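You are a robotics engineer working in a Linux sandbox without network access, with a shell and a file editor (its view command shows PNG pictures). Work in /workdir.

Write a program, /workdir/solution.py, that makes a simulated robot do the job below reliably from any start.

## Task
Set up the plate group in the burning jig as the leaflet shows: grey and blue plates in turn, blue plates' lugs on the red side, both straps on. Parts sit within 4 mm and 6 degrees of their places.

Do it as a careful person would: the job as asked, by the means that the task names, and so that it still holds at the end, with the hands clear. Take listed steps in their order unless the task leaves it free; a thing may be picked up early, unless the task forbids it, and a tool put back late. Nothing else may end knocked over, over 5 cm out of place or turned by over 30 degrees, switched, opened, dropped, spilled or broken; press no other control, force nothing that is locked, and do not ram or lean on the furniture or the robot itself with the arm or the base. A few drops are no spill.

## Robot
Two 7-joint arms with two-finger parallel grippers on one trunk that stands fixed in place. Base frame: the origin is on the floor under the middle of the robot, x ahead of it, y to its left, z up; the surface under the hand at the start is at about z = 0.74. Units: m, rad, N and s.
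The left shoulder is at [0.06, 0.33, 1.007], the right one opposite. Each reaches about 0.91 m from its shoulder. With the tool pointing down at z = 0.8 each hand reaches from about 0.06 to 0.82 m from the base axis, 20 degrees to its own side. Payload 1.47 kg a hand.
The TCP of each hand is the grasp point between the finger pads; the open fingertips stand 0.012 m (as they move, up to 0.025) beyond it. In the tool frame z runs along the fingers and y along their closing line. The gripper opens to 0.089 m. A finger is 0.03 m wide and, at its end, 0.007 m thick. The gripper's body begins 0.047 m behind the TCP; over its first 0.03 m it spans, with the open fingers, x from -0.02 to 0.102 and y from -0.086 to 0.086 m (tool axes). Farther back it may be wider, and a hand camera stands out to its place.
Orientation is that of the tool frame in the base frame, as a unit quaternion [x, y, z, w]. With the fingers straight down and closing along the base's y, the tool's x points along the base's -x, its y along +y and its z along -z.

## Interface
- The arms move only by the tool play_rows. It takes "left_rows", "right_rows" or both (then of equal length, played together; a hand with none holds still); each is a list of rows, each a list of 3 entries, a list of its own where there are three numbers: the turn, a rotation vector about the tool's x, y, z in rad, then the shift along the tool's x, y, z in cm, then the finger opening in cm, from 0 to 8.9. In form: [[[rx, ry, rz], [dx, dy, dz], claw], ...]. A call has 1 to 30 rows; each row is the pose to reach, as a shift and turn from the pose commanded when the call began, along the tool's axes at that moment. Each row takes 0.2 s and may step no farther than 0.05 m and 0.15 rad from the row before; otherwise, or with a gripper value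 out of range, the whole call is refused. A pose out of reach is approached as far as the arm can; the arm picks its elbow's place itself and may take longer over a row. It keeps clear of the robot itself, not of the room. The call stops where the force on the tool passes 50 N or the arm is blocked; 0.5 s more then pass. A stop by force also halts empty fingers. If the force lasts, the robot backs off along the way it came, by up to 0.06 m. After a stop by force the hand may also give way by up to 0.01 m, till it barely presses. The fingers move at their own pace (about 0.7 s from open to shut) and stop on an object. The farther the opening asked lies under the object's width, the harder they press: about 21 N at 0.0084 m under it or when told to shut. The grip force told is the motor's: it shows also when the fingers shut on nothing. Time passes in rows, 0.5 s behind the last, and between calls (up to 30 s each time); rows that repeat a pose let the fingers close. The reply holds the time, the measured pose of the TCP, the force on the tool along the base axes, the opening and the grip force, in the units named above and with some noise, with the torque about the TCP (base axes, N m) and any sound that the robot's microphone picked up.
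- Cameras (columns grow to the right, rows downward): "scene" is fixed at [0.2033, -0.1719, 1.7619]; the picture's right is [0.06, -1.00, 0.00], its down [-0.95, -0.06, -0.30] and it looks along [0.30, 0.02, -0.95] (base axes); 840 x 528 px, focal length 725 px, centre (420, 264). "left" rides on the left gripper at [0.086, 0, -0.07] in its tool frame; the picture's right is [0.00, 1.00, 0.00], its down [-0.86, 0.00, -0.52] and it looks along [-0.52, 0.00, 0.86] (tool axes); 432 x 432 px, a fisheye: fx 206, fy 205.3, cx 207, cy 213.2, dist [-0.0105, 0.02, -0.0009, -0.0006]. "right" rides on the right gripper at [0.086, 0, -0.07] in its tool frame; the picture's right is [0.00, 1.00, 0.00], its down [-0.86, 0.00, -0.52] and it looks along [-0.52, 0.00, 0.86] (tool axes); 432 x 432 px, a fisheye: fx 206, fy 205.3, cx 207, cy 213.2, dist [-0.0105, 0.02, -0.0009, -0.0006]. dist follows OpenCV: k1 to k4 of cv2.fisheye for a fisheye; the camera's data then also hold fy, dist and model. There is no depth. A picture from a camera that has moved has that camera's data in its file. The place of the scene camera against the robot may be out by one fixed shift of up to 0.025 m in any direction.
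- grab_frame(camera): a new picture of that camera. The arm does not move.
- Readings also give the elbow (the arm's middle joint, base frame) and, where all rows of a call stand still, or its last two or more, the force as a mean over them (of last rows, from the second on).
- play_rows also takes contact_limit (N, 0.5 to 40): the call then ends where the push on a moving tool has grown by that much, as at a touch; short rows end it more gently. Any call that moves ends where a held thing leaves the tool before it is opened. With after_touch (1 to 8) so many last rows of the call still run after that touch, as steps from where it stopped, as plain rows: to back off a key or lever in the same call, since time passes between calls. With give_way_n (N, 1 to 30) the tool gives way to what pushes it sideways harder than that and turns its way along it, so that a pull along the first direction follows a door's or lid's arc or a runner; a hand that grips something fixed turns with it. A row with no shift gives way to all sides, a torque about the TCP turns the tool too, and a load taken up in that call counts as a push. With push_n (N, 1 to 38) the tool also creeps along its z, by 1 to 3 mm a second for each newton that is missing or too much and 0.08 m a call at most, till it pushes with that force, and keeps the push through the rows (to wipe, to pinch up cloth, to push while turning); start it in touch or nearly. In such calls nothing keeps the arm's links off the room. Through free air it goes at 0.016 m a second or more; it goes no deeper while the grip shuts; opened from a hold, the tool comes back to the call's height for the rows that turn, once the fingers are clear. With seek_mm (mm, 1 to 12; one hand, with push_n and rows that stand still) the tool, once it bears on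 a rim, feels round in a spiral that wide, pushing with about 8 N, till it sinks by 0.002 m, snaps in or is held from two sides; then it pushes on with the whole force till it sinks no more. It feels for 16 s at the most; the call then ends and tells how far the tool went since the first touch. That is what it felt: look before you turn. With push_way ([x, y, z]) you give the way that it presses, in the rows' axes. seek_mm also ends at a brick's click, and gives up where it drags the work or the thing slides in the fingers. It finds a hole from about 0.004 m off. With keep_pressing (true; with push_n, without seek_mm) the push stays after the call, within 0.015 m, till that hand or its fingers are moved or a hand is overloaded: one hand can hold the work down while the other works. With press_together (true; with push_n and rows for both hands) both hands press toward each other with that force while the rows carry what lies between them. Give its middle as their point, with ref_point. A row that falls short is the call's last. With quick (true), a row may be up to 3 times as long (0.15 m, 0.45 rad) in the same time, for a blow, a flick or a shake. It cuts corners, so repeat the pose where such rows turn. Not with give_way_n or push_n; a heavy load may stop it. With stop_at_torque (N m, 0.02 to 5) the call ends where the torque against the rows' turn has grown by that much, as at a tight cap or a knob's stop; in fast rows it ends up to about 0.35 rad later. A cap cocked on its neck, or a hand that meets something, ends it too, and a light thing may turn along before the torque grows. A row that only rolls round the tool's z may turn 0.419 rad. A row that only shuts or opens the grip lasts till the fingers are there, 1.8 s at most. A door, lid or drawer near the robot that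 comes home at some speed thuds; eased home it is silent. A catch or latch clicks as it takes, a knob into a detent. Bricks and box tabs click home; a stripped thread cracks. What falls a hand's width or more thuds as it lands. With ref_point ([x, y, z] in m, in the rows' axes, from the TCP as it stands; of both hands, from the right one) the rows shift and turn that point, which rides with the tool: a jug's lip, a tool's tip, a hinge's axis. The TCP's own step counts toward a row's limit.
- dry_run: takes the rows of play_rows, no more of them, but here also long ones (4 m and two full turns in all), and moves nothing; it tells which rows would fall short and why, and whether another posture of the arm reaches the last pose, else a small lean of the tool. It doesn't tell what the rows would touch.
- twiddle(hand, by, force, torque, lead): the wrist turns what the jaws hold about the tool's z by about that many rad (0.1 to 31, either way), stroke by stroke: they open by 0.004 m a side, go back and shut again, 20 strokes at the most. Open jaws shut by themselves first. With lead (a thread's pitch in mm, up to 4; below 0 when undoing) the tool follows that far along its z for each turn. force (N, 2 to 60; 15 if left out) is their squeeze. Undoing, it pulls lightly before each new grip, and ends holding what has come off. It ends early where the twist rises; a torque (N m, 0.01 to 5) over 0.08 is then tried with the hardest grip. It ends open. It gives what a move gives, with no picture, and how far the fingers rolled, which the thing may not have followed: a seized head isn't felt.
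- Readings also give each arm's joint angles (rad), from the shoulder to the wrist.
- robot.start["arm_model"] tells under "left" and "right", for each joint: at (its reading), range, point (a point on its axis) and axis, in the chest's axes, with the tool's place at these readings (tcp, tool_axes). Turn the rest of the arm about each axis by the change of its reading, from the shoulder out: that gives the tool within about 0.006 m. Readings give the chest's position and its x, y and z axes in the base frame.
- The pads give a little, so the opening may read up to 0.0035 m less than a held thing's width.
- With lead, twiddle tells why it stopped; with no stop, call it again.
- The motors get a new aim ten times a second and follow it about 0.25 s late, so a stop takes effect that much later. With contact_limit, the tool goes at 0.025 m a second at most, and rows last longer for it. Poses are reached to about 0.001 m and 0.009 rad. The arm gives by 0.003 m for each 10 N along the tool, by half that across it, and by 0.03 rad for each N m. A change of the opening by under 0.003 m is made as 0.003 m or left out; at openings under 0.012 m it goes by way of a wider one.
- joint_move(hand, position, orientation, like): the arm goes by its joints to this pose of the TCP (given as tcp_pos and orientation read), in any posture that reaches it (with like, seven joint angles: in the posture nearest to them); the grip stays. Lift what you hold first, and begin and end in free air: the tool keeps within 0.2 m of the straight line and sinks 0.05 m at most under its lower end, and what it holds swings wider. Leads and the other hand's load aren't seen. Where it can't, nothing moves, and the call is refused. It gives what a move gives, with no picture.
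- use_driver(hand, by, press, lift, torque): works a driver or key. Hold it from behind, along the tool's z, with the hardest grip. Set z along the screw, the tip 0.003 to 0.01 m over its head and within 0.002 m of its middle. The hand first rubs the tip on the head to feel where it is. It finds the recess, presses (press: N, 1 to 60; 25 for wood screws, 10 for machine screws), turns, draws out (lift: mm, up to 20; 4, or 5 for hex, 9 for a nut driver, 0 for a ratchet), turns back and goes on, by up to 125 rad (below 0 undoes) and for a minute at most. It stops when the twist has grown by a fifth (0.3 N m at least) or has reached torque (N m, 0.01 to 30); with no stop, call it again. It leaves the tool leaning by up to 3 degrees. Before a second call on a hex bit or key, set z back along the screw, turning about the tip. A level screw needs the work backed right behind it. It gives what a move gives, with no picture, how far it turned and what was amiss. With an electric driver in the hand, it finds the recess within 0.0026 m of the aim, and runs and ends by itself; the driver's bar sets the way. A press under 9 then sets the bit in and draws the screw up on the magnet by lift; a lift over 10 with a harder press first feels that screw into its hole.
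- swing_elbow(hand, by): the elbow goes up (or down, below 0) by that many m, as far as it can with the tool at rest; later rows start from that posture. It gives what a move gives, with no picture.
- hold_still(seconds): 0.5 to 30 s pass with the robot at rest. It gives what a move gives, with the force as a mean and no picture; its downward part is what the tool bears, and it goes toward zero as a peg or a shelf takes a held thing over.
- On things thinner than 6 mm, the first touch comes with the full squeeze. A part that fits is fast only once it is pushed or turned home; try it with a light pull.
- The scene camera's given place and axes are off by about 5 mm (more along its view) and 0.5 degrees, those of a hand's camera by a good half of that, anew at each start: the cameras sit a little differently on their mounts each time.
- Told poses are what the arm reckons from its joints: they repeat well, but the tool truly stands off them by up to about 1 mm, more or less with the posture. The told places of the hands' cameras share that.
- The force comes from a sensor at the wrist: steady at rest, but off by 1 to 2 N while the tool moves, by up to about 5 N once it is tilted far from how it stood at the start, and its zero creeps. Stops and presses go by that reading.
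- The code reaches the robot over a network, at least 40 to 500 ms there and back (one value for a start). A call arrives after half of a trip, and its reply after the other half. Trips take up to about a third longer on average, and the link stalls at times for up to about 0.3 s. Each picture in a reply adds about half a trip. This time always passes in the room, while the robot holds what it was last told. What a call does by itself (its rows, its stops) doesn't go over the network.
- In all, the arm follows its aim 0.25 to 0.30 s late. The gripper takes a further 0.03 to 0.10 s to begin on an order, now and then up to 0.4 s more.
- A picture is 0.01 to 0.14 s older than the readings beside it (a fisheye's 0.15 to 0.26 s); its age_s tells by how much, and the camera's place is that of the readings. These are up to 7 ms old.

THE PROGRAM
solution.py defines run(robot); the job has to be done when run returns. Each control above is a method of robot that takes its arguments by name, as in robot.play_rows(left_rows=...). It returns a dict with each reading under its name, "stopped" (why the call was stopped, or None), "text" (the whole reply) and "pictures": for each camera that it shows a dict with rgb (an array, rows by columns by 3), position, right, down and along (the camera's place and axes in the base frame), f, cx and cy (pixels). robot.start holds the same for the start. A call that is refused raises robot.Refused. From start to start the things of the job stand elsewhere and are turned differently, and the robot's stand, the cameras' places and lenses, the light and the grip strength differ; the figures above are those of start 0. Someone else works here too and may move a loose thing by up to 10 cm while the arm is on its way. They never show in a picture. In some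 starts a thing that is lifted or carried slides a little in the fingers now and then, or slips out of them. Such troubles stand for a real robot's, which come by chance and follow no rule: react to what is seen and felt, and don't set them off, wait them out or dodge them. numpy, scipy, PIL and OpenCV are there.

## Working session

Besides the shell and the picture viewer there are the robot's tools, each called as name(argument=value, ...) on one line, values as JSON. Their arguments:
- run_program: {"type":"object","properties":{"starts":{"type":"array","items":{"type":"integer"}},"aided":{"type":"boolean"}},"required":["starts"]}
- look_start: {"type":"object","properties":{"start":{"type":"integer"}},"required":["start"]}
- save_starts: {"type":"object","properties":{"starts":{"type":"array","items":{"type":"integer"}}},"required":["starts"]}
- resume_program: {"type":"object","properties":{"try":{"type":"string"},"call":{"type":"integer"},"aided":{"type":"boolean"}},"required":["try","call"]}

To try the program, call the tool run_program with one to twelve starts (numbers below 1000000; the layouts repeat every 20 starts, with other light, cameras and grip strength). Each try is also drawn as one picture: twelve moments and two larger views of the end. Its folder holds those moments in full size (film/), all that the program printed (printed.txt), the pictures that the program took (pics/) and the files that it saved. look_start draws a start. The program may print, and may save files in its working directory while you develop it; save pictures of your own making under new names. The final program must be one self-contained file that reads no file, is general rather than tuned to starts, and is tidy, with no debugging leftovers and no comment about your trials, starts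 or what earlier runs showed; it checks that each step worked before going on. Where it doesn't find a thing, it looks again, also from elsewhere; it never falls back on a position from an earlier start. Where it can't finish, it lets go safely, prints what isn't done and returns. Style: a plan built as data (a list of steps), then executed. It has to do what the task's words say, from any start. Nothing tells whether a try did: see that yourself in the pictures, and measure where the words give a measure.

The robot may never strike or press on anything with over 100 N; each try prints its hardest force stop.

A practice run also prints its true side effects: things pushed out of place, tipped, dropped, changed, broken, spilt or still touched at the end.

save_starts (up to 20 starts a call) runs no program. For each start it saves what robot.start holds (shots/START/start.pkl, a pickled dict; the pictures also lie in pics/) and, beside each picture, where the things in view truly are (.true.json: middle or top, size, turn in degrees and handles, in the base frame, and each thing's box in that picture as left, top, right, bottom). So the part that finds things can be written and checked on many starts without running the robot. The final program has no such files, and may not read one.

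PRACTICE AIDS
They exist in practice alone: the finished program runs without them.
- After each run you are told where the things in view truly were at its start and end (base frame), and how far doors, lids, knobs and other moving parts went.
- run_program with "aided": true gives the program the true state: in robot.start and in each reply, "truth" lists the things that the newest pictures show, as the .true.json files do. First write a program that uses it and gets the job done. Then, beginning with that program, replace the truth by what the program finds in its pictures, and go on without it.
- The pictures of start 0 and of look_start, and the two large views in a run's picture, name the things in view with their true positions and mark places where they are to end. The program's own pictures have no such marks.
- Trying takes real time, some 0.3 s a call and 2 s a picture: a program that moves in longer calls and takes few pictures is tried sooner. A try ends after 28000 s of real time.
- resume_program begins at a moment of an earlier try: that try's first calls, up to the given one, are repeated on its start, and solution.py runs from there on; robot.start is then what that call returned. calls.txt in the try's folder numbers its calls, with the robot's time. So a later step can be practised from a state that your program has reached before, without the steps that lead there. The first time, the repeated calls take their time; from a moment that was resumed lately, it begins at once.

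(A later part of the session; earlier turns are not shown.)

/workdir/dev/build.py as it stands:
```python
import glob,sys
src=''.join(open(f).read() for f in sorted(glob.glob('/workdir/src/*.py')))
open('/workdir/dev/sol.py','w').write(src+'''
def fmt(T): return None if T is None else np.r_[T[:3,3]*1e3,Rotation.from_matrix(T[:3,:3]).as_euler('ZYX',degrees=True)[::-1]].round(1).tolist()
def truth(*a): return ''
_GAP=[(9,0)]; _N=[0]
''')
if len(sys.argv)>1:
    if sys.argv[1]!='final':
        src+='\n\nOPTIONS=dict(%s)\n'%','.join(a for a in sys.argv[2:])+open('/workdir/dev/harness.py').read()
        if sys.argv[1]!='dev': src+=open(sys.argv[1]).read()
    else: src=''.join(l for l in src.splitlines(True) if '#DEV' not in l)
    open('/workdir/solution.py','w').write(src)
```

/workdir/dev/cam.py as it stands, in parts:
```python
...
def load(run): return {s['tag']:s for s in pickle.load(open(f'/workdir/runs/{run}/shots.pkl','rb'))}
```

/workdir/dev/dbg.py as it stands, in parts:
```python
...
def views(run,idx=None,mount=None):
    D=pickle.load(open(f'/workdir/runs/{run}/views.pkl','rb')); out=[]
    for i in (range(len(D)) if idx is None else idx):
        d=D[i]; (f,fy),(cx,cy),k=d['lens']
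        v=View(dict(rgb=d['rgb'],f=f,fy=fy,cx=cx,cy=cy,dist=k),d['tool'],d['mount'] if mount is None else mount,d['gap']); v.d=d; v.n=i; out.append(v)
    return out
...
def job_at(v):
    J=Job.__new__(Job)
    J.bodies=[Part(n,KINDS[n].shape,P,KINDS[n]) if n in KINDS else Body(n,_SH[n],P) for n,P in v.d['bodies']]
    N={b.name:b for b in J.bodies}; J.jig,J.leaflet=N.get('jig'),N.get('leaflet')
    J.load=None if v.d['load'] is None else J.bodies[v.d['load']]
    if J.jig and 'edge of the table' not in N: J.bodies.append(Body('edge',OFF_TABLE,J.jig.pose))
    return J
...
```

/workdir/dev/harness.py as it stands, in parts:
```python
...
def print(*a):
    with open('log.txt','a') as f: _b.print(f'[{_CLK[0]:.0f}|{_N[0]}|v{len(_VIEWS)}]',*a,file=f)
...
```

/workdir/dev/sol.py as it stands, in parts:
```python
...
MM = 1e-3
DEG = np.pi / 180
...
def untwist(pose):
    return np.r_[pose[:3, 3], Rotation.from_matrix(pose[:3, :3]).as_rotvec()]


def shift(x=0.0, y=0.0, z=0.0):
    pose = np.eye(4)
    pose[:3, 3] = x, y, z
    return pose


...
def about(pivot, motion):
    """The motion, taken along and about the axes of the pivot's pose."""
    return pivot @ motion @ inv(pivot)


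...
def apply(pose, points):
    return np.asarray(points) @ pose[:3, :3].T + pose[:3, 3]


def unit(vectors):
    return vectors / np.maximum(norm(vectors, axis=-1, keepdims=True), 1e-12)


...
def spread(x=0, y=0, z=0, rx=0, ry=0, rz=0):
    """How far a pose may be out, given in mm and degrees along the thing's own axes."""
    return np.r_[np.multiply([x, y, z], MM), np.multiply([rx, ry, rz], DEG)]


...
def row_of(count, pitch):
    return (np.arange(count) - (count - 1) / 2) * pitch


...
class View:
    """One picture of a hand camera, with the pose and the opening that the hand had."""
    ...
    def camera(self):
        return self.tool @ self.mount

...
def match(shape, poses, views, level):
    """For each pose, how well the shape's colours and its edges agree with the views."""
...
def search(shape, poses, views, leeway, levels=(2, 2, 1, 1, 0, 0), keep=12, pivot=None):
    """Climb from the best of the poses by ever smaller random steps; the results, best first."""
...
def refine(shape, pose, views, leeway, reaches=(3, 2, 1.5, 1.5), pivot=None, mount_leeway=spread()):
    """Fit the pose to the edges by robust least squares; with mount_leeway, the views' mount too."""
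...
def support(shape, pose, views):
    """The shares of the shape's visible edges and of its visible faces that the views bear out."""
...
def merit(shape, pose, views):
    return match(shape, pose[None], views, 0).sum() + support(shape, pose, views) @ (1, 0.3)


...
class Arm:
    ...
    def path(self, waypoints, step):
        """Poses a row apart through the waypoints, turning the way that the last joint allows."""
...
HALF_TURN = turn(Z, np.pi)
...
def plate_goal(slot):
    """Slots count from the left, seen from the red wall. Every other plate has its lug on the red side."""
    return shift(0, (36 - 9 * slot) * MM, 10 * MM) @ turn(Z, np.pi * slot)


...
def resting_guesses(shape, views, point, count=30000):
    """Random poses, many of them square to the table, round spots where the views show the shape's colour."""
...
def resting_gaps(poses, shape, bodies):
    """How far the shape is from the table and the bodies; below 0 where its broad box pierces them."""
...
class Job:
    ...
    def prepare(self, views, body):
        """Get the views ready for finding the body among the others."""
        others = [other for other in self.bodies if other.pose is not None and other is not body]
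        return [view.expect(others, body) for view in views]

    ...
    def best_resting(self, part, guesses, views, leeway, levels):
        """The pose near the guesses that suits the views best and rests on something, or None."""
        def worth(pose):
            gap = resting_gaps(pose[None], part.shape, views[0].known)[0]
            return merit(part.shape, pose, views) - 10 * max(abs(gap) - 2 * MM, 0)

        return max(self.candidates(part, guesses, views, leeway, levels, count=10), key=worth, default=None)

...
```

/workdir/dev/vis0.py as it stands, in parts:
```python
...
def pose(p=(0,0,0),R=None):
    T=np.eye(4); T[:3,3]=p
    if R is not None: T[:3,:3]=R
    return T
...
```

```bash
cd /workdir && cat /tmp/s1.py; cat /tmp/v1.py; for s in 41 42 44 46; do echo == $s; grep -E "seek|examine|dragged|Trying|DROP" runs/026_start$s/log.txt | cut -c1-170; done | head -150
```

```text
import glob,re,numpy as np,collections
D=collections.defaultdict(list)
for f in sorted(glob.glob('/workdir/runs/02[2-9]*/log.txt')+glob.glob('/workdir/runs/0[3-9]*/log.txt')):
    for l in open(f):
        m=re.search(r'v(\d+)\]\s+examine (\w+ \w+) \[.*?\] \[(.*?)\] \d TRUE \[(.*?)\]',l)
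        if m:
            s=np.array(m[3].split(),float); e=np.linalg.norm(np.array(m[4].split(),float))
            D[m[2],e<4].append((s[0],s[1],round(e),f.split('/')[3],int(m[1])))
for k,v in sorted(D.items()):
    a=np.array([x[:2] for x in v])
    if k[1]: print(k,len(v),np.percentile(a,[0,2,10,50],axis=0).T.round(2).tolist())
    else: print(k,len(v),[x for x in v if min(x[:2])>.58])
import sys
from dbg import *
V=views(sys.argv[1],[int(a) for a in sys.argv[2:]])
ims=[np.clip(v.rgb,0,255).astype(np.uint8) for v in V]
cv2.imwrite('/tmp/v1.png',cv2.cvtColor(np.hstack(ims),cv2.COLOR_RGB2BGR))
== 41
[119|57|v15] DROP grey plate [528.5, -238.8, 841.9, 0.2, -0.1, 0.2]
[119|57|v15] Trying again: induced drop.
[134|68|v18]    seek grey plate [526.5, -354.7, 811.1, -117.1, -47.6, 96.8] [0.67 0.81] TRUE [-21.7   2.1  -5.2] y73 t85
[150|77|v21]    examine grey plate [496.6, -359.6, 791.5, 99.8, 46.7, -104.3] [0.62 0.92] 3 TRUE [ 8.3 -2.2  1.5] y73 t85
[164|86|v24]    seek grey plate [725.7, -144.8, 875.2, -179.9, 4.2, 15.3] [0.48 0.79] TRUE [-217.9   53.     8.6] y0 t2
[180|95|v27]    examine grey plate [674.9, -155.5, 806.1, -179.9, 81.9, -165.8] [0.23 0.66] 3 TRUE [-237.2   46.1   19.6] y0 t2
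[195|104|v30]    seek grey plate [366.8, -300.2, 785.9, -93.8, 49.0, -119.8] [0.56 0.79] TRUE [14.7 -6.   2.1] y73 t85
[212|114|v33]    examine grey plate [380.0, -311.5, 778.2, 82.1, -47.4, 72.6] [0.78 1.  ] 3 TRUE [-0.2  1.1  0.5] y73 t85
[265|136|v37]    examine grey plate [260.6, -228.0, 745.4, 91.6, -1.0, 71.8] [0.81 1.  ] 3 TRUE [-0.2  0.2 -1.5] y72 t90
[341|172|v42] DROP blue plate [313.5, -371.4, 795.3, 2.3, 0.6, -15.5]
[341|172|v42] Trying again: induced drop.
[357|183|v45]    seek blue plate [366.8, -399.6, 743.2, 90.8, -0.2, 1.9] [0.83 0.99] TRUE [-0.  -0.4 -0.2] y2 t90
[372|192|v48]    examine blue plate [366.5, -398.8, 741.1, 88.9, -0.6, 1.7] [0.82 1.  ] 3 TRUE [ 0.4 -1.2 -0.4] y2 t90
[390|196|v48]    dragged [-0.09  0.05] [ 1.9 -1.6  7.9]
[405|206|v51]    seek blue plate [270.1, -349.6, 740.7, 88.7, -0.8, 13.5] [0.91 1.  ] TRUE [ 1.1 -0.2 -0.3] y13 t90
[422|216|v54]    examine blue plate [270.9, -348.8, 741.1, 88.9, -0.2, 13.2] [0.83 1.  ] 3 TRUE [ 0.6 -1.  -0.5] y13 t90
[546|274|v63] DROP blue plate [527.1, -250.7, 832.6, -0.3, -0.1, 179.9]
[546|274|v63] Trying again: induced drop.
[561|285|v66]    seek blue plate [559.8, -265.4, 804.5, -26.0, 34.4, 164.8] [0.82 0.99] TRUE [-1.7  0.1 -0.9] y165 t42
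[576|294|v69]    examine blue plate [559.6, -265.5, 804.5, -26.1, 34.2, 164.8] [0.79 0.98] 3 TRUE [-1.6  0.4 -1. ] y165 t42
[677|339|v76] DROP blue plate [438.9, -284.9, 842.6, 0.1, 0.2, 179.8]
[677|339|v76] Trying again: induced drop.
[692|350|v79]    seek blue plate [159.8, -290.4, 789.2, 10.8, -89.4, 172.8] [0.63 0.51] TRUE [-28.7  -0.9   0.1] y2 t90
[708|359|v82]    examine blue plate [268.6, -283.9, 790.4, 81.6, 89.8, -95.7] [0.82 0.99] 3 TRUE [-1.7  0.2 -0.4] y2 t90
[768|390|v89]    seek blue plate [350.3, -207.8, 742.1, 89.9, -0.8, -44.5] [0.83 1.  ] TRUE [ 0.4 -0.7 -0.2] y-45 t90
[783|399|v92]    examine blue plate [350.9, -207.7, 741.2, 89.2, -0.6, -44.8] [0.82 1.  ] 3 TRUE [-0.1 -1.1 -0.2] y-45 t90
[856|431|v97]    examine blue plate [316.5, -40.8, 740.9, -89.1, -0.1, -1.0] [0.78 1.  ] 3 TRUE [0.4 0.8 0.1] y-1 t90
[1040|518|v113]    examine red strap [519.3, -602.1, 740.5, -1.5, -0.1, 56.9] [0.94 0.93] 3 TRUE [ 0.1 -0.1 -0.5] y57 t0
[1063|528|v114] DROP red strap [377.0, -260.8, 908.7, 0.3, -0.0, 90.1]
[1063|528|v114] Trying again: induced drop.
[1082|540|v117]    seek red strap [285.6, -261.3, 739.8, 3.2, -0.4, 92.2] [0.96 0.88] TRUE [-0.7  0.4  0.2] y92 t0
[1098|549|v120]    examine red strap [286.2, -261.3, 740.7, 1.5, 0.1, 92.4] [0.95 0.89] 3 TRUE [-0.7  0.2 -0.6] y92 t0
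[1145|575|v126]    examine black strap [480.6, 223.0, 740.7, -0.7, 0.1, 21.3] [0.92 0.97] 3 TRUE [-0.6 -0.2 -0.7] y-159 t0
[1166|585|v127] DROP black strap [318.7, -260.8, 909.6, 0.2, -0.2, -89.8]
[1166|585|v127] Trying again: induced drop.
[1184|597|v130]    seek black strap [318.8, -262.1, 740.5, -0.2, -0.2, 88.6] [0.92 0.99] TRUE [ 0.3  0.1 -0.4] y89 t0
[1200|606|v133]    examine black strap [318.4, -261.9, 740.7, 1.3, 0.1, 88.6] [0.97 0.97] 3 TRUE [ 0.1 -0.1 -0.7] y89 t0
== 42
[98|56|v15] DROP grey plate [537.0, -189.0, 840.9, -0.0, 0.2, -0.1]
[98|56|v15] Trying again: induced drop.
[110|67|v18]    seek grey plate [377.6, -189.0, 790.8, 72.1, -89.8, -71.7] [0.72 0.88] TRUE [-0.6 -0.5 -0.8] y135 t90
[123|76|v21]    examine grey plate [377.3, -189.8, 791.2, 173.7, -89.6, -173.7] [0.76 0.96] 3 TRUE [-0.3 -0.1 -0.7] y135 t90
[170|105|v28]    seek grey plate [428.3, -152.3, 742.2, -89.4, -0.4, 147.9] [0.79 1.  ] TRUE [-0.2 -0.1 -0.9] y148 t90
[182|114|v31]    examine grey plate [428.8, -153.0, 742.8, -90.2, -1.4, 147.5] [0.75 1.  ] 3 TRUE [-0.3  0.3 -0.5] y148 t90
[311|183|v42] DROP blue plate [420.0, -239.3, 794.2, 0.4, -0.7, -125.5]
[311|183|v42] Trying again: induced drop.
[324|195|v45]    seek blue plate [460.6, -319.3, 744.1, -90.9, 0.1, -165.8] [0.78 0.99] TRUE [-0.2 -0.8 -0.9] y-166 t90
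[337|204|v48]    examine blue plate [460.7, -319.2, 741.8, -89.3, -0.1, -165.8] [0.76 1.  ] 3 TRUE [-0.3 -0.8 -0.6] y-166 t90
[394|238|v53] DROP grey plate [417.8, -225.4, 794.8, 0.2, 0.1, 0.2]
[394|238|v53] Trying again: induced drop.
[406|249|v56]    seek grey plate [432.1, -273.7, 749.2, 92.5, -8.7, 57.3] [0.71 1.  ] TRUE [-0.5  0.   1.7] y58 t90
[418|258|v59]    examine grey plate [432.1, -272.6, 748.0, 90.6, -7.5, 57.2] [0.72 1.  ] 3 TRUE [-0.3 -0.6  0.7] y58 t90
[434|262|v59]    dragged [-0.1  0. ] [ 2.6 -0.6  6.1]
[448|272|v62]    seek grey plate [352.5, -272.6, 741.1, 88.6, -1.8, 55.4] [0.73 1.  ] TRUE [ 0.6 -0.8 -0.8] y55 t90
[460|281|v65]    examine grey plate [352.8, -272.0, 742.9, 89.8, -1.2, 54.8] [0.72 1.  ] 3 TRUE [ 0.6 -0.8 -1.2] y55 t90
[556|333|v73] DROP grey plate [417.3, -243.9, 796.4, -0.0, 0.3, -0.2]
[556|333|v73] Trying again: induced drop.
[568|344|v76]    seek grey plate [432.6, -194.0, 746.3, 87.6, -3.8, 45.0] [0.78 1.  ] TRUE [ 0.5  0.1 -1.1] y46 t87
[580|353|v79]    examine grey plate [432.3, -194.0, 746.2, 87.6, -4.4, 45.2] [0.75 1.  ] 3 TRUE [ 0.7  0.  -1. ] y46 t87
[600|357|v79]    dragged [-0.09 -0.05] [3.1 0.8 5.9]
[612|367|v82]    seek grey plate [359.0, -237.1, 743.6, 90.0, -2.0, 43.6] [0.66 1.  ] TRUE [ 1.1 -0.7 -1.6] y44 t90
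[624|376|v85]    examine grey plate [359.4, -237.3, 743.4, 90.5, -1.5, 43.7] [0.74 1.  ] 3 TRUE [ 0.6 -0.6 -0.9] y44 t90
[746|446|v98]    examine red strap [719.5, -460.2, 741.3, -4.0, -0.2, 86.2] [0.91 0.91] 3 TRUE [ 0.8  0.1 -1.3] y86 t0
[765|455|v99] DROP red strap [632.3, -461.2, 795.4, -4.2, -0.1, 86.3]
[765|455|v99] Trying again: induced drop.
[777|466|v102]    seek red strap [743.5, -467.4, 752.7, 94.6, 1.3, 85.7] [0.81 0.47] TRUE [-1.4 -0.1 -1.1] y86 t101
[791|476|v105]    examine red strap [742.0, -467.1, 754.0, 100.8, 0.3, 85.7] [0.88 0.86] 3 TRUE [ 0.4 -0.5 -0.5] y86 t101
[806|480|v105]    dragged [-0.05 -0.09] [ 0.5 -0.1  1.2]
[819|490|v108]    seek red strap [743.5, -532.0, 740.9, -3.9, -0.9, -84.8] [0.95 0.86] TRUE [ 0.2 -0.4 -0.9] y95 t0
[831|499|v111]    examine red strap [745.2, -531.5, 740.7, 2.6, -0.4, -84.5] [0.92 0.92] 3 TRUE [ 0.7 -0.5 -0.6] y95 t0
[874|525|v117]    examine black strap [557.3, 176.4, 739.7, -1.0, -0.2, 51.3] [0.96 0.99] 3 TRUE [-0.   0.5  0.3] y-129 t0
[894|535|v118] DROP black strap [663.0, -209.4, 937.5, -0.1, -0.1, -89.7]
[894|535|v118] Trying again: induced drop.
[907|546|v121]    seek black strap [920.8, -58.3, 896.0, -101.2, 38.7, 176.3] [0.89 0.34] TRUE [-373.9 -137.  -124.1] y84 t0
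[920|555|v124]    examine black strap [934.0, -70.5, 896.6, 88.2, 59.0, 169.1] [0.65 0.73] 3 TRUE [-389.1 -162.2 -127.9] y84 t0
[920|555|v124] Trying again: neither hand can get at the black strap.
[935|566|v127]    seek black strap [1001.5, -53.5, 917.0, 100.6, 9.0, 8.2] [0.77 0.8 ] TRUE [-455.7 -142.  -144.6] y84 t0
[959|581|v132]    seek black strap [928.7, -61.3, 776.6, -166.4, 17.4, 175.6] [0.45 0.49] TRUE [-385.8 -147.8   10. ] y84 t0
[975|590|v135]    examine black strap [914.4, -66.2, 766.3, 93.3, 12.8, 169.5] [0.86 0.63] 3 TRUE [-370.1 -166.4    3.7] y84 t0
[975|590|v135] Trying again: neither hand can get at the black strap.
[989|601|v138]    seek black strap [1027.8, -62.9, 911.8, -96.4, -0.5, 179.3] [0.79 0.8 ] TRUE [-479.5 -132.3 -140.7] y84 t0
[1000|607|v140]    examine black strap [1027.0, -82.7, 907.9, -87.9, 2.1, 165.7] [0.04 0.  ] 2 TRUE [-474.3 -112.9 -139.6] y84 t0
[1013|616|v143]    seek black strap [926.3, -61.1, 776.6, 158.9, -21.6, -2.6] [0.46 0.8 ] TRUE [-384.5 -145.8    8.8] y84 t0
[1027|625|v146]    examine black strap [918.9, -71.1, 760.8, -3.0, -25.8, -9.9] [0.74 0.8 ] 3 TRUE [-362.9 -145.3   -8.9] y84 t0
[1027|625|v146] Trying again: neither hand can get at the black strap.
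[1043|637|v149]    seek black strap [1021.0, -57.4, 908.4, -98.0, -11.8, -176.1] [0.75 0.8 ] TRUE [-473.7 -137.8 -136.8] y84 t0
[1054|643|v151]    examine black strap [1021.7, -91.2, 913.1, -37.1, -15.4, 164.9] [0.21 0.  ] 2 TRUE [-474.6 -110.7 -158.7] y84 t0
[1066|652|v154]    seek black strap [944.1, -64.2, 744.5, -65.5, 5.1, 171.2] [0.68 0.8 ] TRUE [-392.8 -132.8   16.6] y84 t0
[1080|661|v157]    examine black strap [939.6, -74.4, 744.8, 15.2, 2.3, 172.9] [0. 0.] 3 TRUE [-391.5 -144.6    5.9] y84 t0
[1094|670|v160]    seek black strap [550.2, -214.0, 751.4, 13.6, 0.4, -95.4] [0.85 0.85] TRUE [ 2.3 -0.3 -0.8] y84 t0
[1109|680|v163]    examine black strap [547.6, -214.2, 750.3, 2.6, 0.0, -96.0] [0.94 0.82] 3 TRUE [ 1.3  0.1 -0.3] y84 t0
[1151|702|v167]    examine black strap [418.4, -211.5, 740.4, -0.1, -0.2, 179.6] [0.95 0.99] 3 TRUE [ 0.5 -0.4 -0.4] y0 t0
== 44
[115|56|v15] Trying again: the grey plate slipped out of the fingers.
[128|67|v18]    seek grey plate [513.6, -50.8, 751.8, 16.8, -6.5, -175.3] [0.59 0.86] TRUE [-16.3   6.6  -0.4] y0 t4
[142|76|v21]    examine grey plate [511.9, -54.4, 748.1, 16.2, -0.8, -179.9] [0.68 0.85] 3 TRUE [-9.8 11.4  2.6] y0 t4
[152|80|v22] Trying again: the grey plate is not where it was.
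[167|91|v25]    seek grey plate [502.0, -50.0, 748.5, 14.1, -5.1, 178.7] [0.63 0.97] TRUE [-5.2  9.6  1.8] y0 t4
[182|101|v28]    examine grey plate [504.8, -50.9, 752.4, 15.2, -4.2, 178.9] [0.69 0.96] 3 TRUE [-6.9  9.2 -1.9] y0 t4
[193|106|v29] Trying again: the fingers missed the grey plate.
[207|117|v32]    seek grey plate [501.3, -53.6, 748.2, 15.8, -4.4, 178.8] [0.69 0.92] TRUE [-3.7 11.2  2.6] y0 t4
[222|127|v35]    examine grey plate [509.0, -50.7, 750.1, 14.7, -1.1, 179.7] [0.68 0.96] 3 TRUE [-7.3  9.4  0.1] y0 t4
[232|132|v36] Trying again: the fingers missed the grey plate.
[247|143|v39]    seek grey plate [504.0, -31.1, 746.9, -4.5, 0.1, 0.0] [0.79 0.97] TRUE [-1.1  1.8  1.3] y0 t4
[262|153|v42]    examine grey plate [504.8, -30.4, 747.5, -4.1, -0.5, -0.2] [0.83 0.99] 3 TRUE [-1.2  1.6  0.7] y0 t4
[328|182|v46] DROP blue plate [528.5, -151.3, 842.7, 0.5, 0.2, 179.6]
[328|182|v46] Trying again: induced drop.
[341|193|v49]    seek blue plate [783.6, 156.1, 891.3, 95.3, -13.3, 13.2] [0.73 0.93] TRUE [-261.4 -240.5  -36.1] y179 t47
[362|204|v52]    examine blue plate [776.5, 153.1, 911.7, 118.9, -44.1, -1.5] [0.3 0.2] 3 TRUE [-258.9 -243.1  -39.1] y179 t47
[383|216|v55]    seek blue plate [489.0, -152.1, 803.2, 1.5, -47.5, 178.3] [0.83 0.98] TRUE [-0.2  1.8 -0.1] y179 t47
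[397|225|v58]    examine blue plate [489.4, -152.0, 803.5, 1.4, -47.6, 178.7] [0.79 0.98] 3 TRUE [-0.7  1.5 -0.4] y179 t47
[451|248|v61] Trying again: the blue plate slipped out of the fingers.
[468|260|v64]    seek blue plate [309.1, -98.4, 741.9, -86.1, -0.3, -65.0] [0.75 1.  ] TRUE [0.4 0.7 1.5] y-65 t85
[483|270|v67]    examine blue plate [309.4, -98.5, 740.0, -84.4, -0.3, -65.0] [0.87 1.  ] 3 TRUE [0.3 0.8 1.4] y-65 t85
[502|274|v67]    dragged [-0.09  0.05] [ 3.1 -1.   7.1]
[516|284|v70]    seek blue plate [234.9, -52.5, 737.7, -88.0, -0.4, -68.3] [0.88 1.  ] TRUE [0.9 0.4 2. ] y-68 t90
[531|294|v73]    examine blue plate [235.7, -52.9, 741.0, -89.5, -0.2, -68.1] [0.83 1.  ] 3 TRUE [0.2 0.6 0.4] y-68 t90
[614|334|v78]    examine blue plate [317.5, -54.4, 740.1, -88.9, -0.0, -2.2] [0.82 1.  ] 3 TRUE [-0.1  1.4  0.7] y-2 t90
[634|344|v79] Trying again: the blue plate slipped out of the fingers.
[650|356|v82]    seek blue plate [318.1, -58.1, 740.9, -89.8, 0.0, -1.4] [0.85 1.  ] TRUE [0.2 2.1 0.8] y-1 t90
[664|365|v85]    examine blue plate [318.5, -58.1, 740.9, -89.3, -0.3, -1.4] [0.82 1.  ] 3 TRUE [-0.1  2.1  0.3] y-1 t90
[735|402|v90] DROP grey plate [437.9, -158.7, 842.4, -0.2, 0.3, -0.3]
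[735|402|v90] Trying again: induced drop.
[748|413|v93]    seek grey plate [303.2, -153.0, 744.0, -91.1, 0.4, -1.0] [0.89 1.  ] TRUE [ 0.6  1.  -0.6] y-1 t90
[762|422|v96]    examine grey plate [303.6, -153.3, 739.7, -88.7, 1.3, -0.9] [0.88 1.  ] 3 TRUE [0.3 1.3 0.7] y-1 t90
[899|491|v107] DROP blue plate [308.3, -283.9, 796.3, 0.7, 1.1, -55.4]
[899|491|v107] Trying again: induced drop.
[920|506|v110]    seek blue plate [341.9, -406.5, 783.4, 77.9, 59.8, 80.4] [0.81 1.  ] TRUE [1.5 1.5 0.4] y81 t84
[937|517|v113]    examine blue plate [341.7, -406.3, 782.0, 77.8, 60.1, 80.4] [0.8  0.99] 3 TRUE [1.7 1.  1.8] y81 t84
[985|541|v117]    examine blue plate [267.1, -135.2, 752.1, -91.6, 10.0, -96.5] [0.75 0.9 ] 3 TRUE [ 1.3  0.5 -8.2] y-96 t90
[1005|546|v117]    dragged [-0.02  0.04] [ 1.4 -3.4  8.7]
[1021|557|v120]    seek blue plate [244.3, -92.9, 739.2, -88.8, -1.0, -95.3] [0.85 1.  ] TRUE [1.  0.1 1.3] y-95 t90
[1036|567|v123]    examine blue plate [244.3, -93.1, 740.8, -89.4, -0.4, -95.2] [0.87 1.  ] 3 TRUE [0.9 0.2 0.4] y-95 t90
[1120|607|v128] DROP grey plate [528.2, -194.9, 842.2, 0.1, 0.1, 0.0]
[1120|607|v128] Trying again: induced drop.
[1134|618|v131]    seek grey plate [460.8, -223.8, 807.0, 55.3, -43.9, 118.3] [0.5  0.82] TRUE [ 9.2 14.9 19.1] y0 t53
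[1147|627|v134]    examine grey plate [570.1, -226.8, 870.5, -134.4, -42.3, 121.8] [0.51 0.79] 3 TRUE [20.1 19.3 18.7] y0 t53
[1160|636|v137]    seek grey plate [526.3, -244.6, 770.9, 11.2, -21.9, -172.2] [0.51 0.93] TRUE [-17.2  22.1  21.3] y0 t53
[1174|645|v140]    examine grey plate [511.3, -220.5, 779.2, 3.4, -27.9, 177.9] [0.52 0.86] 3 TRUE [-11.2  11.7  14.8] y0 t53
[1189|655|v143]    seek grey plate [602.0, -218.1, 836.1, -7.1, 57.4, 165.6] [0.49 0.87] TRUE [-12.9   6.  -18.5] y0 t53
[1204|664|v146]    examine grey plate [586.1, -217.3, 808.8, -3.7, 50.1, 166.6] [0.52 0.93] 3 TRUE [-2.5  3.4  1.7] y0 t53
[1219|673|v149]    seek grey plate [752.6, -133.3, 804.5, -139.2, 82.8, -43.3] [0.69 0.94] TRUE [-216.9  -58.1   20. ] y0 t0
[1234|682|v152]    examine grey plate [768.6, -139.6, 803.1, 120.3, 78.1, -142.9] [0.64 0.94] 3 TRUE [-230.9  -51.5   22. ] y0 t0
[1251|686|v152]    dragged [-0.1  0. ] [-0.8 -0.4  0.1]
[1267|696|v155]    seek grey plate [844.5, -321.3, 908.2, 153.6, 4.9, -55.2] [0.76 0.96] TRUE [-284.7  128.3    6.5] y0 t53
[1282|705|v158]    examine grey plate [853.3, -316.2, 917.4, -154.8, -7.6, 111.9] [0.6  0.94] 3 TRUE [-291.4  113.4   -2.4] y0 t53
[1298|714|v161]    seek grey plate [768.0, -139.6, 799.9, 100.9, 77.8, -163.1] [0.62 0.97] TRUE [-231.6  -52.    20.8] y0 t0
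[1313|723|v164]    examine grey plate [772.1, -146.0, 803.7, 113.5, 75.7, -149.6] [0.62 0.94] 3 TRUE [-234.2  -45.1   21. ] y0 t0
[1330|727|v164]    dragged [-0.1  0. ] [ 0.2  0.3 -0.3]
```

```bash
cd /workdir && ls runs | tail -40; du -sh runs; df -h /workdir | tail -1; cat > dev/bench.py <<'EOF'
# collect seek/examine cases with their true poses
import glob,re,pickle,os,numpy as np
from dbg import *
def pose_of(a):
    T=np.eye(4); T[:3,3]=np.array(a[:3])/1e3; T[:3,:3]=Rotation.from_euler('ZYX',a[3:][::-1],degrees=True).as_matrix(); return T
def collect(pats):
    cases=[]
    for f in sorted(sum([glob.glob(f'/workdir/runs/{p}/log.txt') for p in pats],[])):
        run=f.split('/')[3]
        if not os.path.exists(f'/workdir/runs/{run}/views.pkl'): continue
        pend=[]; lastv=0; D=None
        for l in open(f):
            m0=re.match(r'\[\d+\|\d+\|v(\d+)\]',l)
            if not m0: continue
            v=int(m0[1])
            m=re.search(r'(seek|examine) (\w+ \w+) \[(.*?)\] \[(.*?)\]( \d)? TRUE \[(.*?)\]',l)
            if m:
                T=pose_of([float(x) for x in m[3].split(',')]); s=np.array(m[4].split(),float); e=norm(np.array(m[6].split(),float))
                n=int(m[5]) if m[5] else min(3,v-lastv)
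                pend.append(dict(run=run,idx=list(range(v-n,v)),kind=m[1],name=m[2],got=T,sup=s,err=e,first=not pend))
                if m[1]=='examine' and e<3.5 and s.min()>.69:
                    D=D or pickle.load(open(f'/workdir/runs/{run}/views.pkl','rb'))
                    for c in pend:
                        if c['name']==m[2]: c['true']=T; c['views']=[D[i] for i in c['idx']]; cases.append(c)
                    pend=[]
            elif re.search(r' take |dragged|STEP|DROP|Trying',l): pend=[]
            lastv=v
    return cases
def mk(d):
    (f,fy),(cx,cy),k=d['lens']
    v=View(dict(rgb=d['rgb'],f=f,fy=fy,cx=cx,cy=cy,dist=k),d['tool'],d['mount'],d['gap']); v.d=d; return v
def aim(V):
    A=sum(np.eye(3)-np.outer(a,a) for a in [v.camera[:3,:3]@unit(np.array([0,-.1,1])) for v in V])
    b=sum((np.eye(3)-np.outer(a,a))@v.camera[:3,3] for v in V for a in [v.camera[:3,:3]@unit(np.array([0,-.1,1]))])
    return np.linalg.lstsq(A,b,rcond=None)[0]
def setup(c):
    V=[mk(d) for d in c['views']]; J=job_at(V[0])
    P=[b for b in J.parts if b.name==c['name']]
    N=[b for b in P if b.pose is None]
    a=aim(V)
    part=N[0] if N else min(P,key=lambda b:norm(b.middle-a))
    racks=[b for b in J.bodies if 'rack' in b.name]
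    J.slots=[J.jig.pose@plate_goal(s) for s in range(9)]+[r.pose@shift(0,y*MM,8*MM) for r in racks for y in row_of(4 if 'blue' in r.name else 5,36)]
    return J,part,V,a
def error(part,T,true):
    if T is None: return 999,180
    E=[untwist(about(shift(*-part.shape.middle),inv(g)@T)) for g in ([true] if part.kind.is_plate else [true,true@HALF_TURN])]
    e=min(E,key=lambda e:norm(e[3:])); return round(norm(e[:3])*1e3,1),round(norm(e[3:])/DEG,1)
if __name__=='__main__':
    C=collect(['01[5-9]*','0[2-9]*'])
    pickle.dump(C,open('/tmp/cases.pkl','wb'))
    import collections
    print(len(C),collections.Counter((c['kind'],c['name'],c['first']) for c in C))
EOF
/tmp/py dev/bench.py
```

```text
015_start10
015_start3
015_start7
016_start20
016_start21
016_start22
016_start23
016_start24
016_start25
016_start26
016_start27
017_start20
018_start20
019_start20
020_start20
021_start20
021_start22
021_start35
022_start30
022_start31
022_start32
022_start35
022_start38
022_start40
022_start43
022_start45
023_start31
023_start35
023_start40
023_start43
024_start32
024_start35
024_start38
025_start32
025_start35
025_start38
026_start41
026_start42
026_start44
026_start46
4.5G	runs
/dev/vda        252G  5.9G   76G   8% /
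662 Counter({('examine', 'blue plate', False): 143, ('seek', 'blue plate', True): 136, ('examine', 'grey plate', False): 123, ('seek', 'grey plate', True): 108, ('examine', 'red strap', True): 31, ('examine', 'red strap', False): 23, ('examine', 'black strap', True): 22, ('seek', 'red strap', True): 19, ('seek', 'grey plate', False): 16, ('examine', 'blue plate', True): 10, ('seek', 'blue plate', False): 7, ('examine', 'black strap', False): 7, ('examine', 'grey plate', True): 6, ('seek', 'black strap', True): 5, ('seek', 'red strap', False): 4, ('seek', 'black strap', False): 2})
```

```bash
cd /workdir && python dev/build.py && cat > dev/b1.py <<'EOF'
import os; os.environ['OMP_NUM_THREADS']=os.environ['OPENBLAS_NUM_THREADS']='1'
from bench import *
import multiprocessing as mp, warnings; warnings.simplefilter('ignore'); cv2.setNumThreads(1)
C=pickle.load(open('/tmp/cases.pkl','rb'))
def one(i):
    c=C[i]; J,part,V,a=setup(c); t=time.process_time()
    part.pose=None; J.prepare(V,part)
    known=[s@h for s in J.slots for h in (np.eye(4),HALF_TURN)]
    if hasattr(J,'spot'): T=J.spot(part,V,a,known)
    else: T=J.best_resting(part,np.concatenate([known,resting_guesses(part.shape,V,a)]),V,spread(10,10,10,12,12,12),(2,2,2,1,1,1,0,0))
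    t=time.process_time()-t
    tr=refine(part.shape,c['true'],V,spread(2,2,2,2,2,2))
    return i,error(part,T,c['true']),t,None if T is None else (round(merit(part.shape,T,V),2),support(part.shape,T,V).round(2)),(round(merit(part.shape,tr,V),2),support(part.shape,tr,V).round(2)),round(norm((apply(c['true'],part.shape.middle)-a)[:2])*1e3),round(1e3*resting_gaps(tr[None],part.shape,V[0].known)[0],1)
if __name__=='__main__':
    I=[int(a) for a in sys.argv[1:]] or [i for i,c in enumerate(C) if c['kind']=='seek' and len(c['views'])>=2]
    R=[]
    with mp.Pool(2) as p:
        for r in p.imap(one,I):
            R.append(r); c=C[r[0]]
            if r[1][0]>8 or r[1][1]>12: print(r[0],c['run'],c['idx'][0],c['name'],int(c['first']),'err',*r[1],'got',*(r[3] or ()),'true',*r[4],'dist',r[5],'gap',r[6],flush=True)
    print(len(R),'ok',sum(r[1][0]<=8 and r[1][1]<=12 for r in R),'near',sum(r[1][0]<=25 for r in R),'cpu',np.mean([r[2] for r in R]).round(1))
EOF
time /tmp/py dev/b1.py
```

```text
6 015_start10 19 grey plate 1 err 0.5 179.8 got 1.11 [0.61 0.99] true 1.29 [0.78 0.99] dist 126 gap -0.5
8 015_start10 25 grey plate 0 err 26.0 176.5 got 1.14 [0.65 0.98] true 1.2 [0.77 0.98] dist 88 gap -0.3
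12 015_start10 44 blue plate 1 err 999 180 got true 1.31 [0.82 0.9 ] dist 2 gap -1.7
19 015_start7 19 grey plate 1 err 8.1 92.9 got 1.13 [0.62 0.94] true 1.3 [0.78 1.  ] dist 146 gap -1.0
21 015_start7 25 grey plate 0 err 26.7 176.0 got 0.91 [0.53 0.95] true 1.16 [0.72 1.  ] dist 221 gap -1.3
25 016_start21 34 grey plate 1 err 216.1 98.6 got 1.03 [0.61 0.92] true 1.33 [0.77 0.99] dist 1 gap -0.6
29 016_start22 21 blue plate 1 err 4.5 179.7 got 0.99 [0.57 0.84] true 1.27 [0.79 0.89] dist 2 gap -2.1
33 016_start23 15 grey plate 1 err 277.5 110.2 got 0.94 [0.55 0.99] true 1.27 [0.79 0.99] dist 3 gap -3.0
82 021_start22 46 blue plate 1 err 1.4 179.6 got 1.36 [0.53 0.35] true 2.11 [0.88 1.  ] dist 92 gap -3.4
90 022_start31 24 blue plate 1 err 4.3 178.2 got 1.12 [0.62 0.64] true 1.53 [0.85 0.94] dist 12 gap 0.0
103 022_start31 83 blue plate 1 err 9.3 176.8 got 0.82 [0.49 0.86] true 1.41 [0.79 0.99] dist 2 gap -1.4
105 022_start31 89 blue plate 1 err 0.9 178.7 got 1.22 [0.67 0.94] true 1.41 [0.8  0.97] dist 0 gap -1.5
195 022_start43 115 blue plate 1 err 1.0 179.5 got 1.45 [0.57 0.31] true 2.05 [0.85 1.  ] dist 34 gap -1.5
207 022_start45 27 grey plate 1 err 4.6 177.4 got 1.03 [0.6 0.9] true 1.37 [0.82 1.  ] dist 5 gap -1.1
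223 022_start45 101 grey plate 0 err 31.8 178.7 got 1.16 [0.7  0.91] true 1.34 [0.78 0.99] dist 37 gap -0.5
241 023_start31 71 blue plate 1 err 0.2 179.9 got 1.45 [0.59 0.31] true 2.02 [0.84 1.  ] dist 97 gap -1.2
258 023_start35 38 blue plate 1 err 1.8 179.9 got 1.0 [0.56 0.52] true 1.36 [0.72 0.98] dist 114 gap 1.0
334 023_start43 102 grey plate 1 err 54.8 179.7 got 1.11 [0.62 0.99] true 1.38 [0.82 0.99] dist 0 gap -1.0
345 023_start43 151 red strap 1 err 169.6 113.3 got 0.84 [0.63 0.33] true 1.45 [0.89 0.79] dist 147 gap 0.3
349 023_start43 163 red strap 0 err 10.5 18.2 got 1.13 [0.62 0.82] true 1.42 [0.88 0.84] dist 105 gap 1.4
456 025_start35 59 blue plate 1 err 0.5 179.9 got 1.46 [0.61 0.31] true 1.93 [0.79 0.99] dist 50 gap -0.7
500 025_start38 110 blue plate 1 err 0.4 179.5 got 1.47 [0.6  0.31] true 2.07 [0.87 1.  ] dist 40 gap -1.1
519 026_start41 15 grey plate 1 err 1.5 178.3 got 1.11 [0.74 0.35] true 1.46 [0.85 0.99] dist 136 gap -0.7
521 026_start41 21 grey plate 0 err 18.9 164.4 got 0.94 [0.59 0.74] true 1.32 [0.81 0.95] dist 161 gap -0.5
523 026_start41 27 grey plate 0 err 1.6 178.0 got 1.41 [0.83 0.99] true 1.38 [0.81 0.99] dist 151 gap -0.7
532 026_start41 76 blue plate 1 err 3.1 180.0 got 1.07 [0.63 0.51] true 1.36 [0.83 0.97] dist 223 gap 0.0
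563 026_start42 146 black strap 1 err 550.2 102.1 got 0.99 [0.69 0.8 ] true 0.0 [0. 0.] dist 395 gap -0.1
565 026_start42 151 black strap 0 err 413.3 105.0 got 1.03 [0.63 0.8 ] true 1.14 [0.82 0.9 ] dist 349 gap 0.0
574 026_start44 52 blue plate 0 err 3.1 179.7 got 1.23 [0.67 0.94] true 1.48 [0.86 0.97] dist 50 gap -1.6
587 026_start44 117 blue plate 1 err 0.9 179.7 got 1.48 [0.57 0.5 ] true 2.06 [0.85 1.  ] dist 49 gap -3.8
589 026_start44 200 grey plate 1 err 334.8 53.1 got 1.01 [0.66 0.76] true 1.22 [0.85 0.96] dist 225 gap -0.5
591 026_start44 206 grey plate 0 err 214.1 134.9 got 1.29 [0.75 0.82] true 0.99 [0.7 0.8] dist 356 gap 0.0
593 026_start44 212 grey plate 0 err 166.4 112.7 got 0.9 [0.59 0.75] true 0.58 [0.33 0.8 ] dist 353 gap -0.6
595 026_start44 218 grey plate 0 err 2.3 178.6 got 1.07 [0.65 0.79] true 1.34 [0.78 0.95] dist 6 gap -1.4
597 026_start44 224 grey plate 0 err 21.2 173.1 got 0.85 [0.53 0.81] true 1.31 [0.87 0.92] dist 163 gap -1.2
614 026_start46 41 blue plate 1 err 295.4 171.4 got 1.0 [0.7  0.64] true 1.39 [0.79 0.97] dist 3 gap -1.8
616 026_start46 47 blue plate 0 err 292.4 149.7 got 0.97 [0.67 0.78] true 1.38 [0.78 0.92] dist 16 gap -1.4
620 026_start46 61 blue plate 1 err 0.8 178.8 got 1.26 [0.76 0.92] true 1.37 [0.76 0.97] dist 1 gap -2.0
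622 026_start46 68 blue plate 1 err 356.8 98.9 got 1.18 [0.76 0.93] true 1.39 [0.79 0.96] dist 2 gap -1.6
627 026_start46 131 grey plate 1 err 594.0 119.1 got 1.05 [0.7 0.8] true 0.81 [0.56 0.8 ] dist 344 gap -0.8
629 026_start46 137 grey plate 0 err 425.6 127.1 got 0.99 [0.6  0.95] true 0.39 [0.14 0.8 ] dist 501 gap -1.0
293 ok 252 near 275 cpu 2.9
real	7m48.280s
user	15m19.776s
sys	0m4.784s
```

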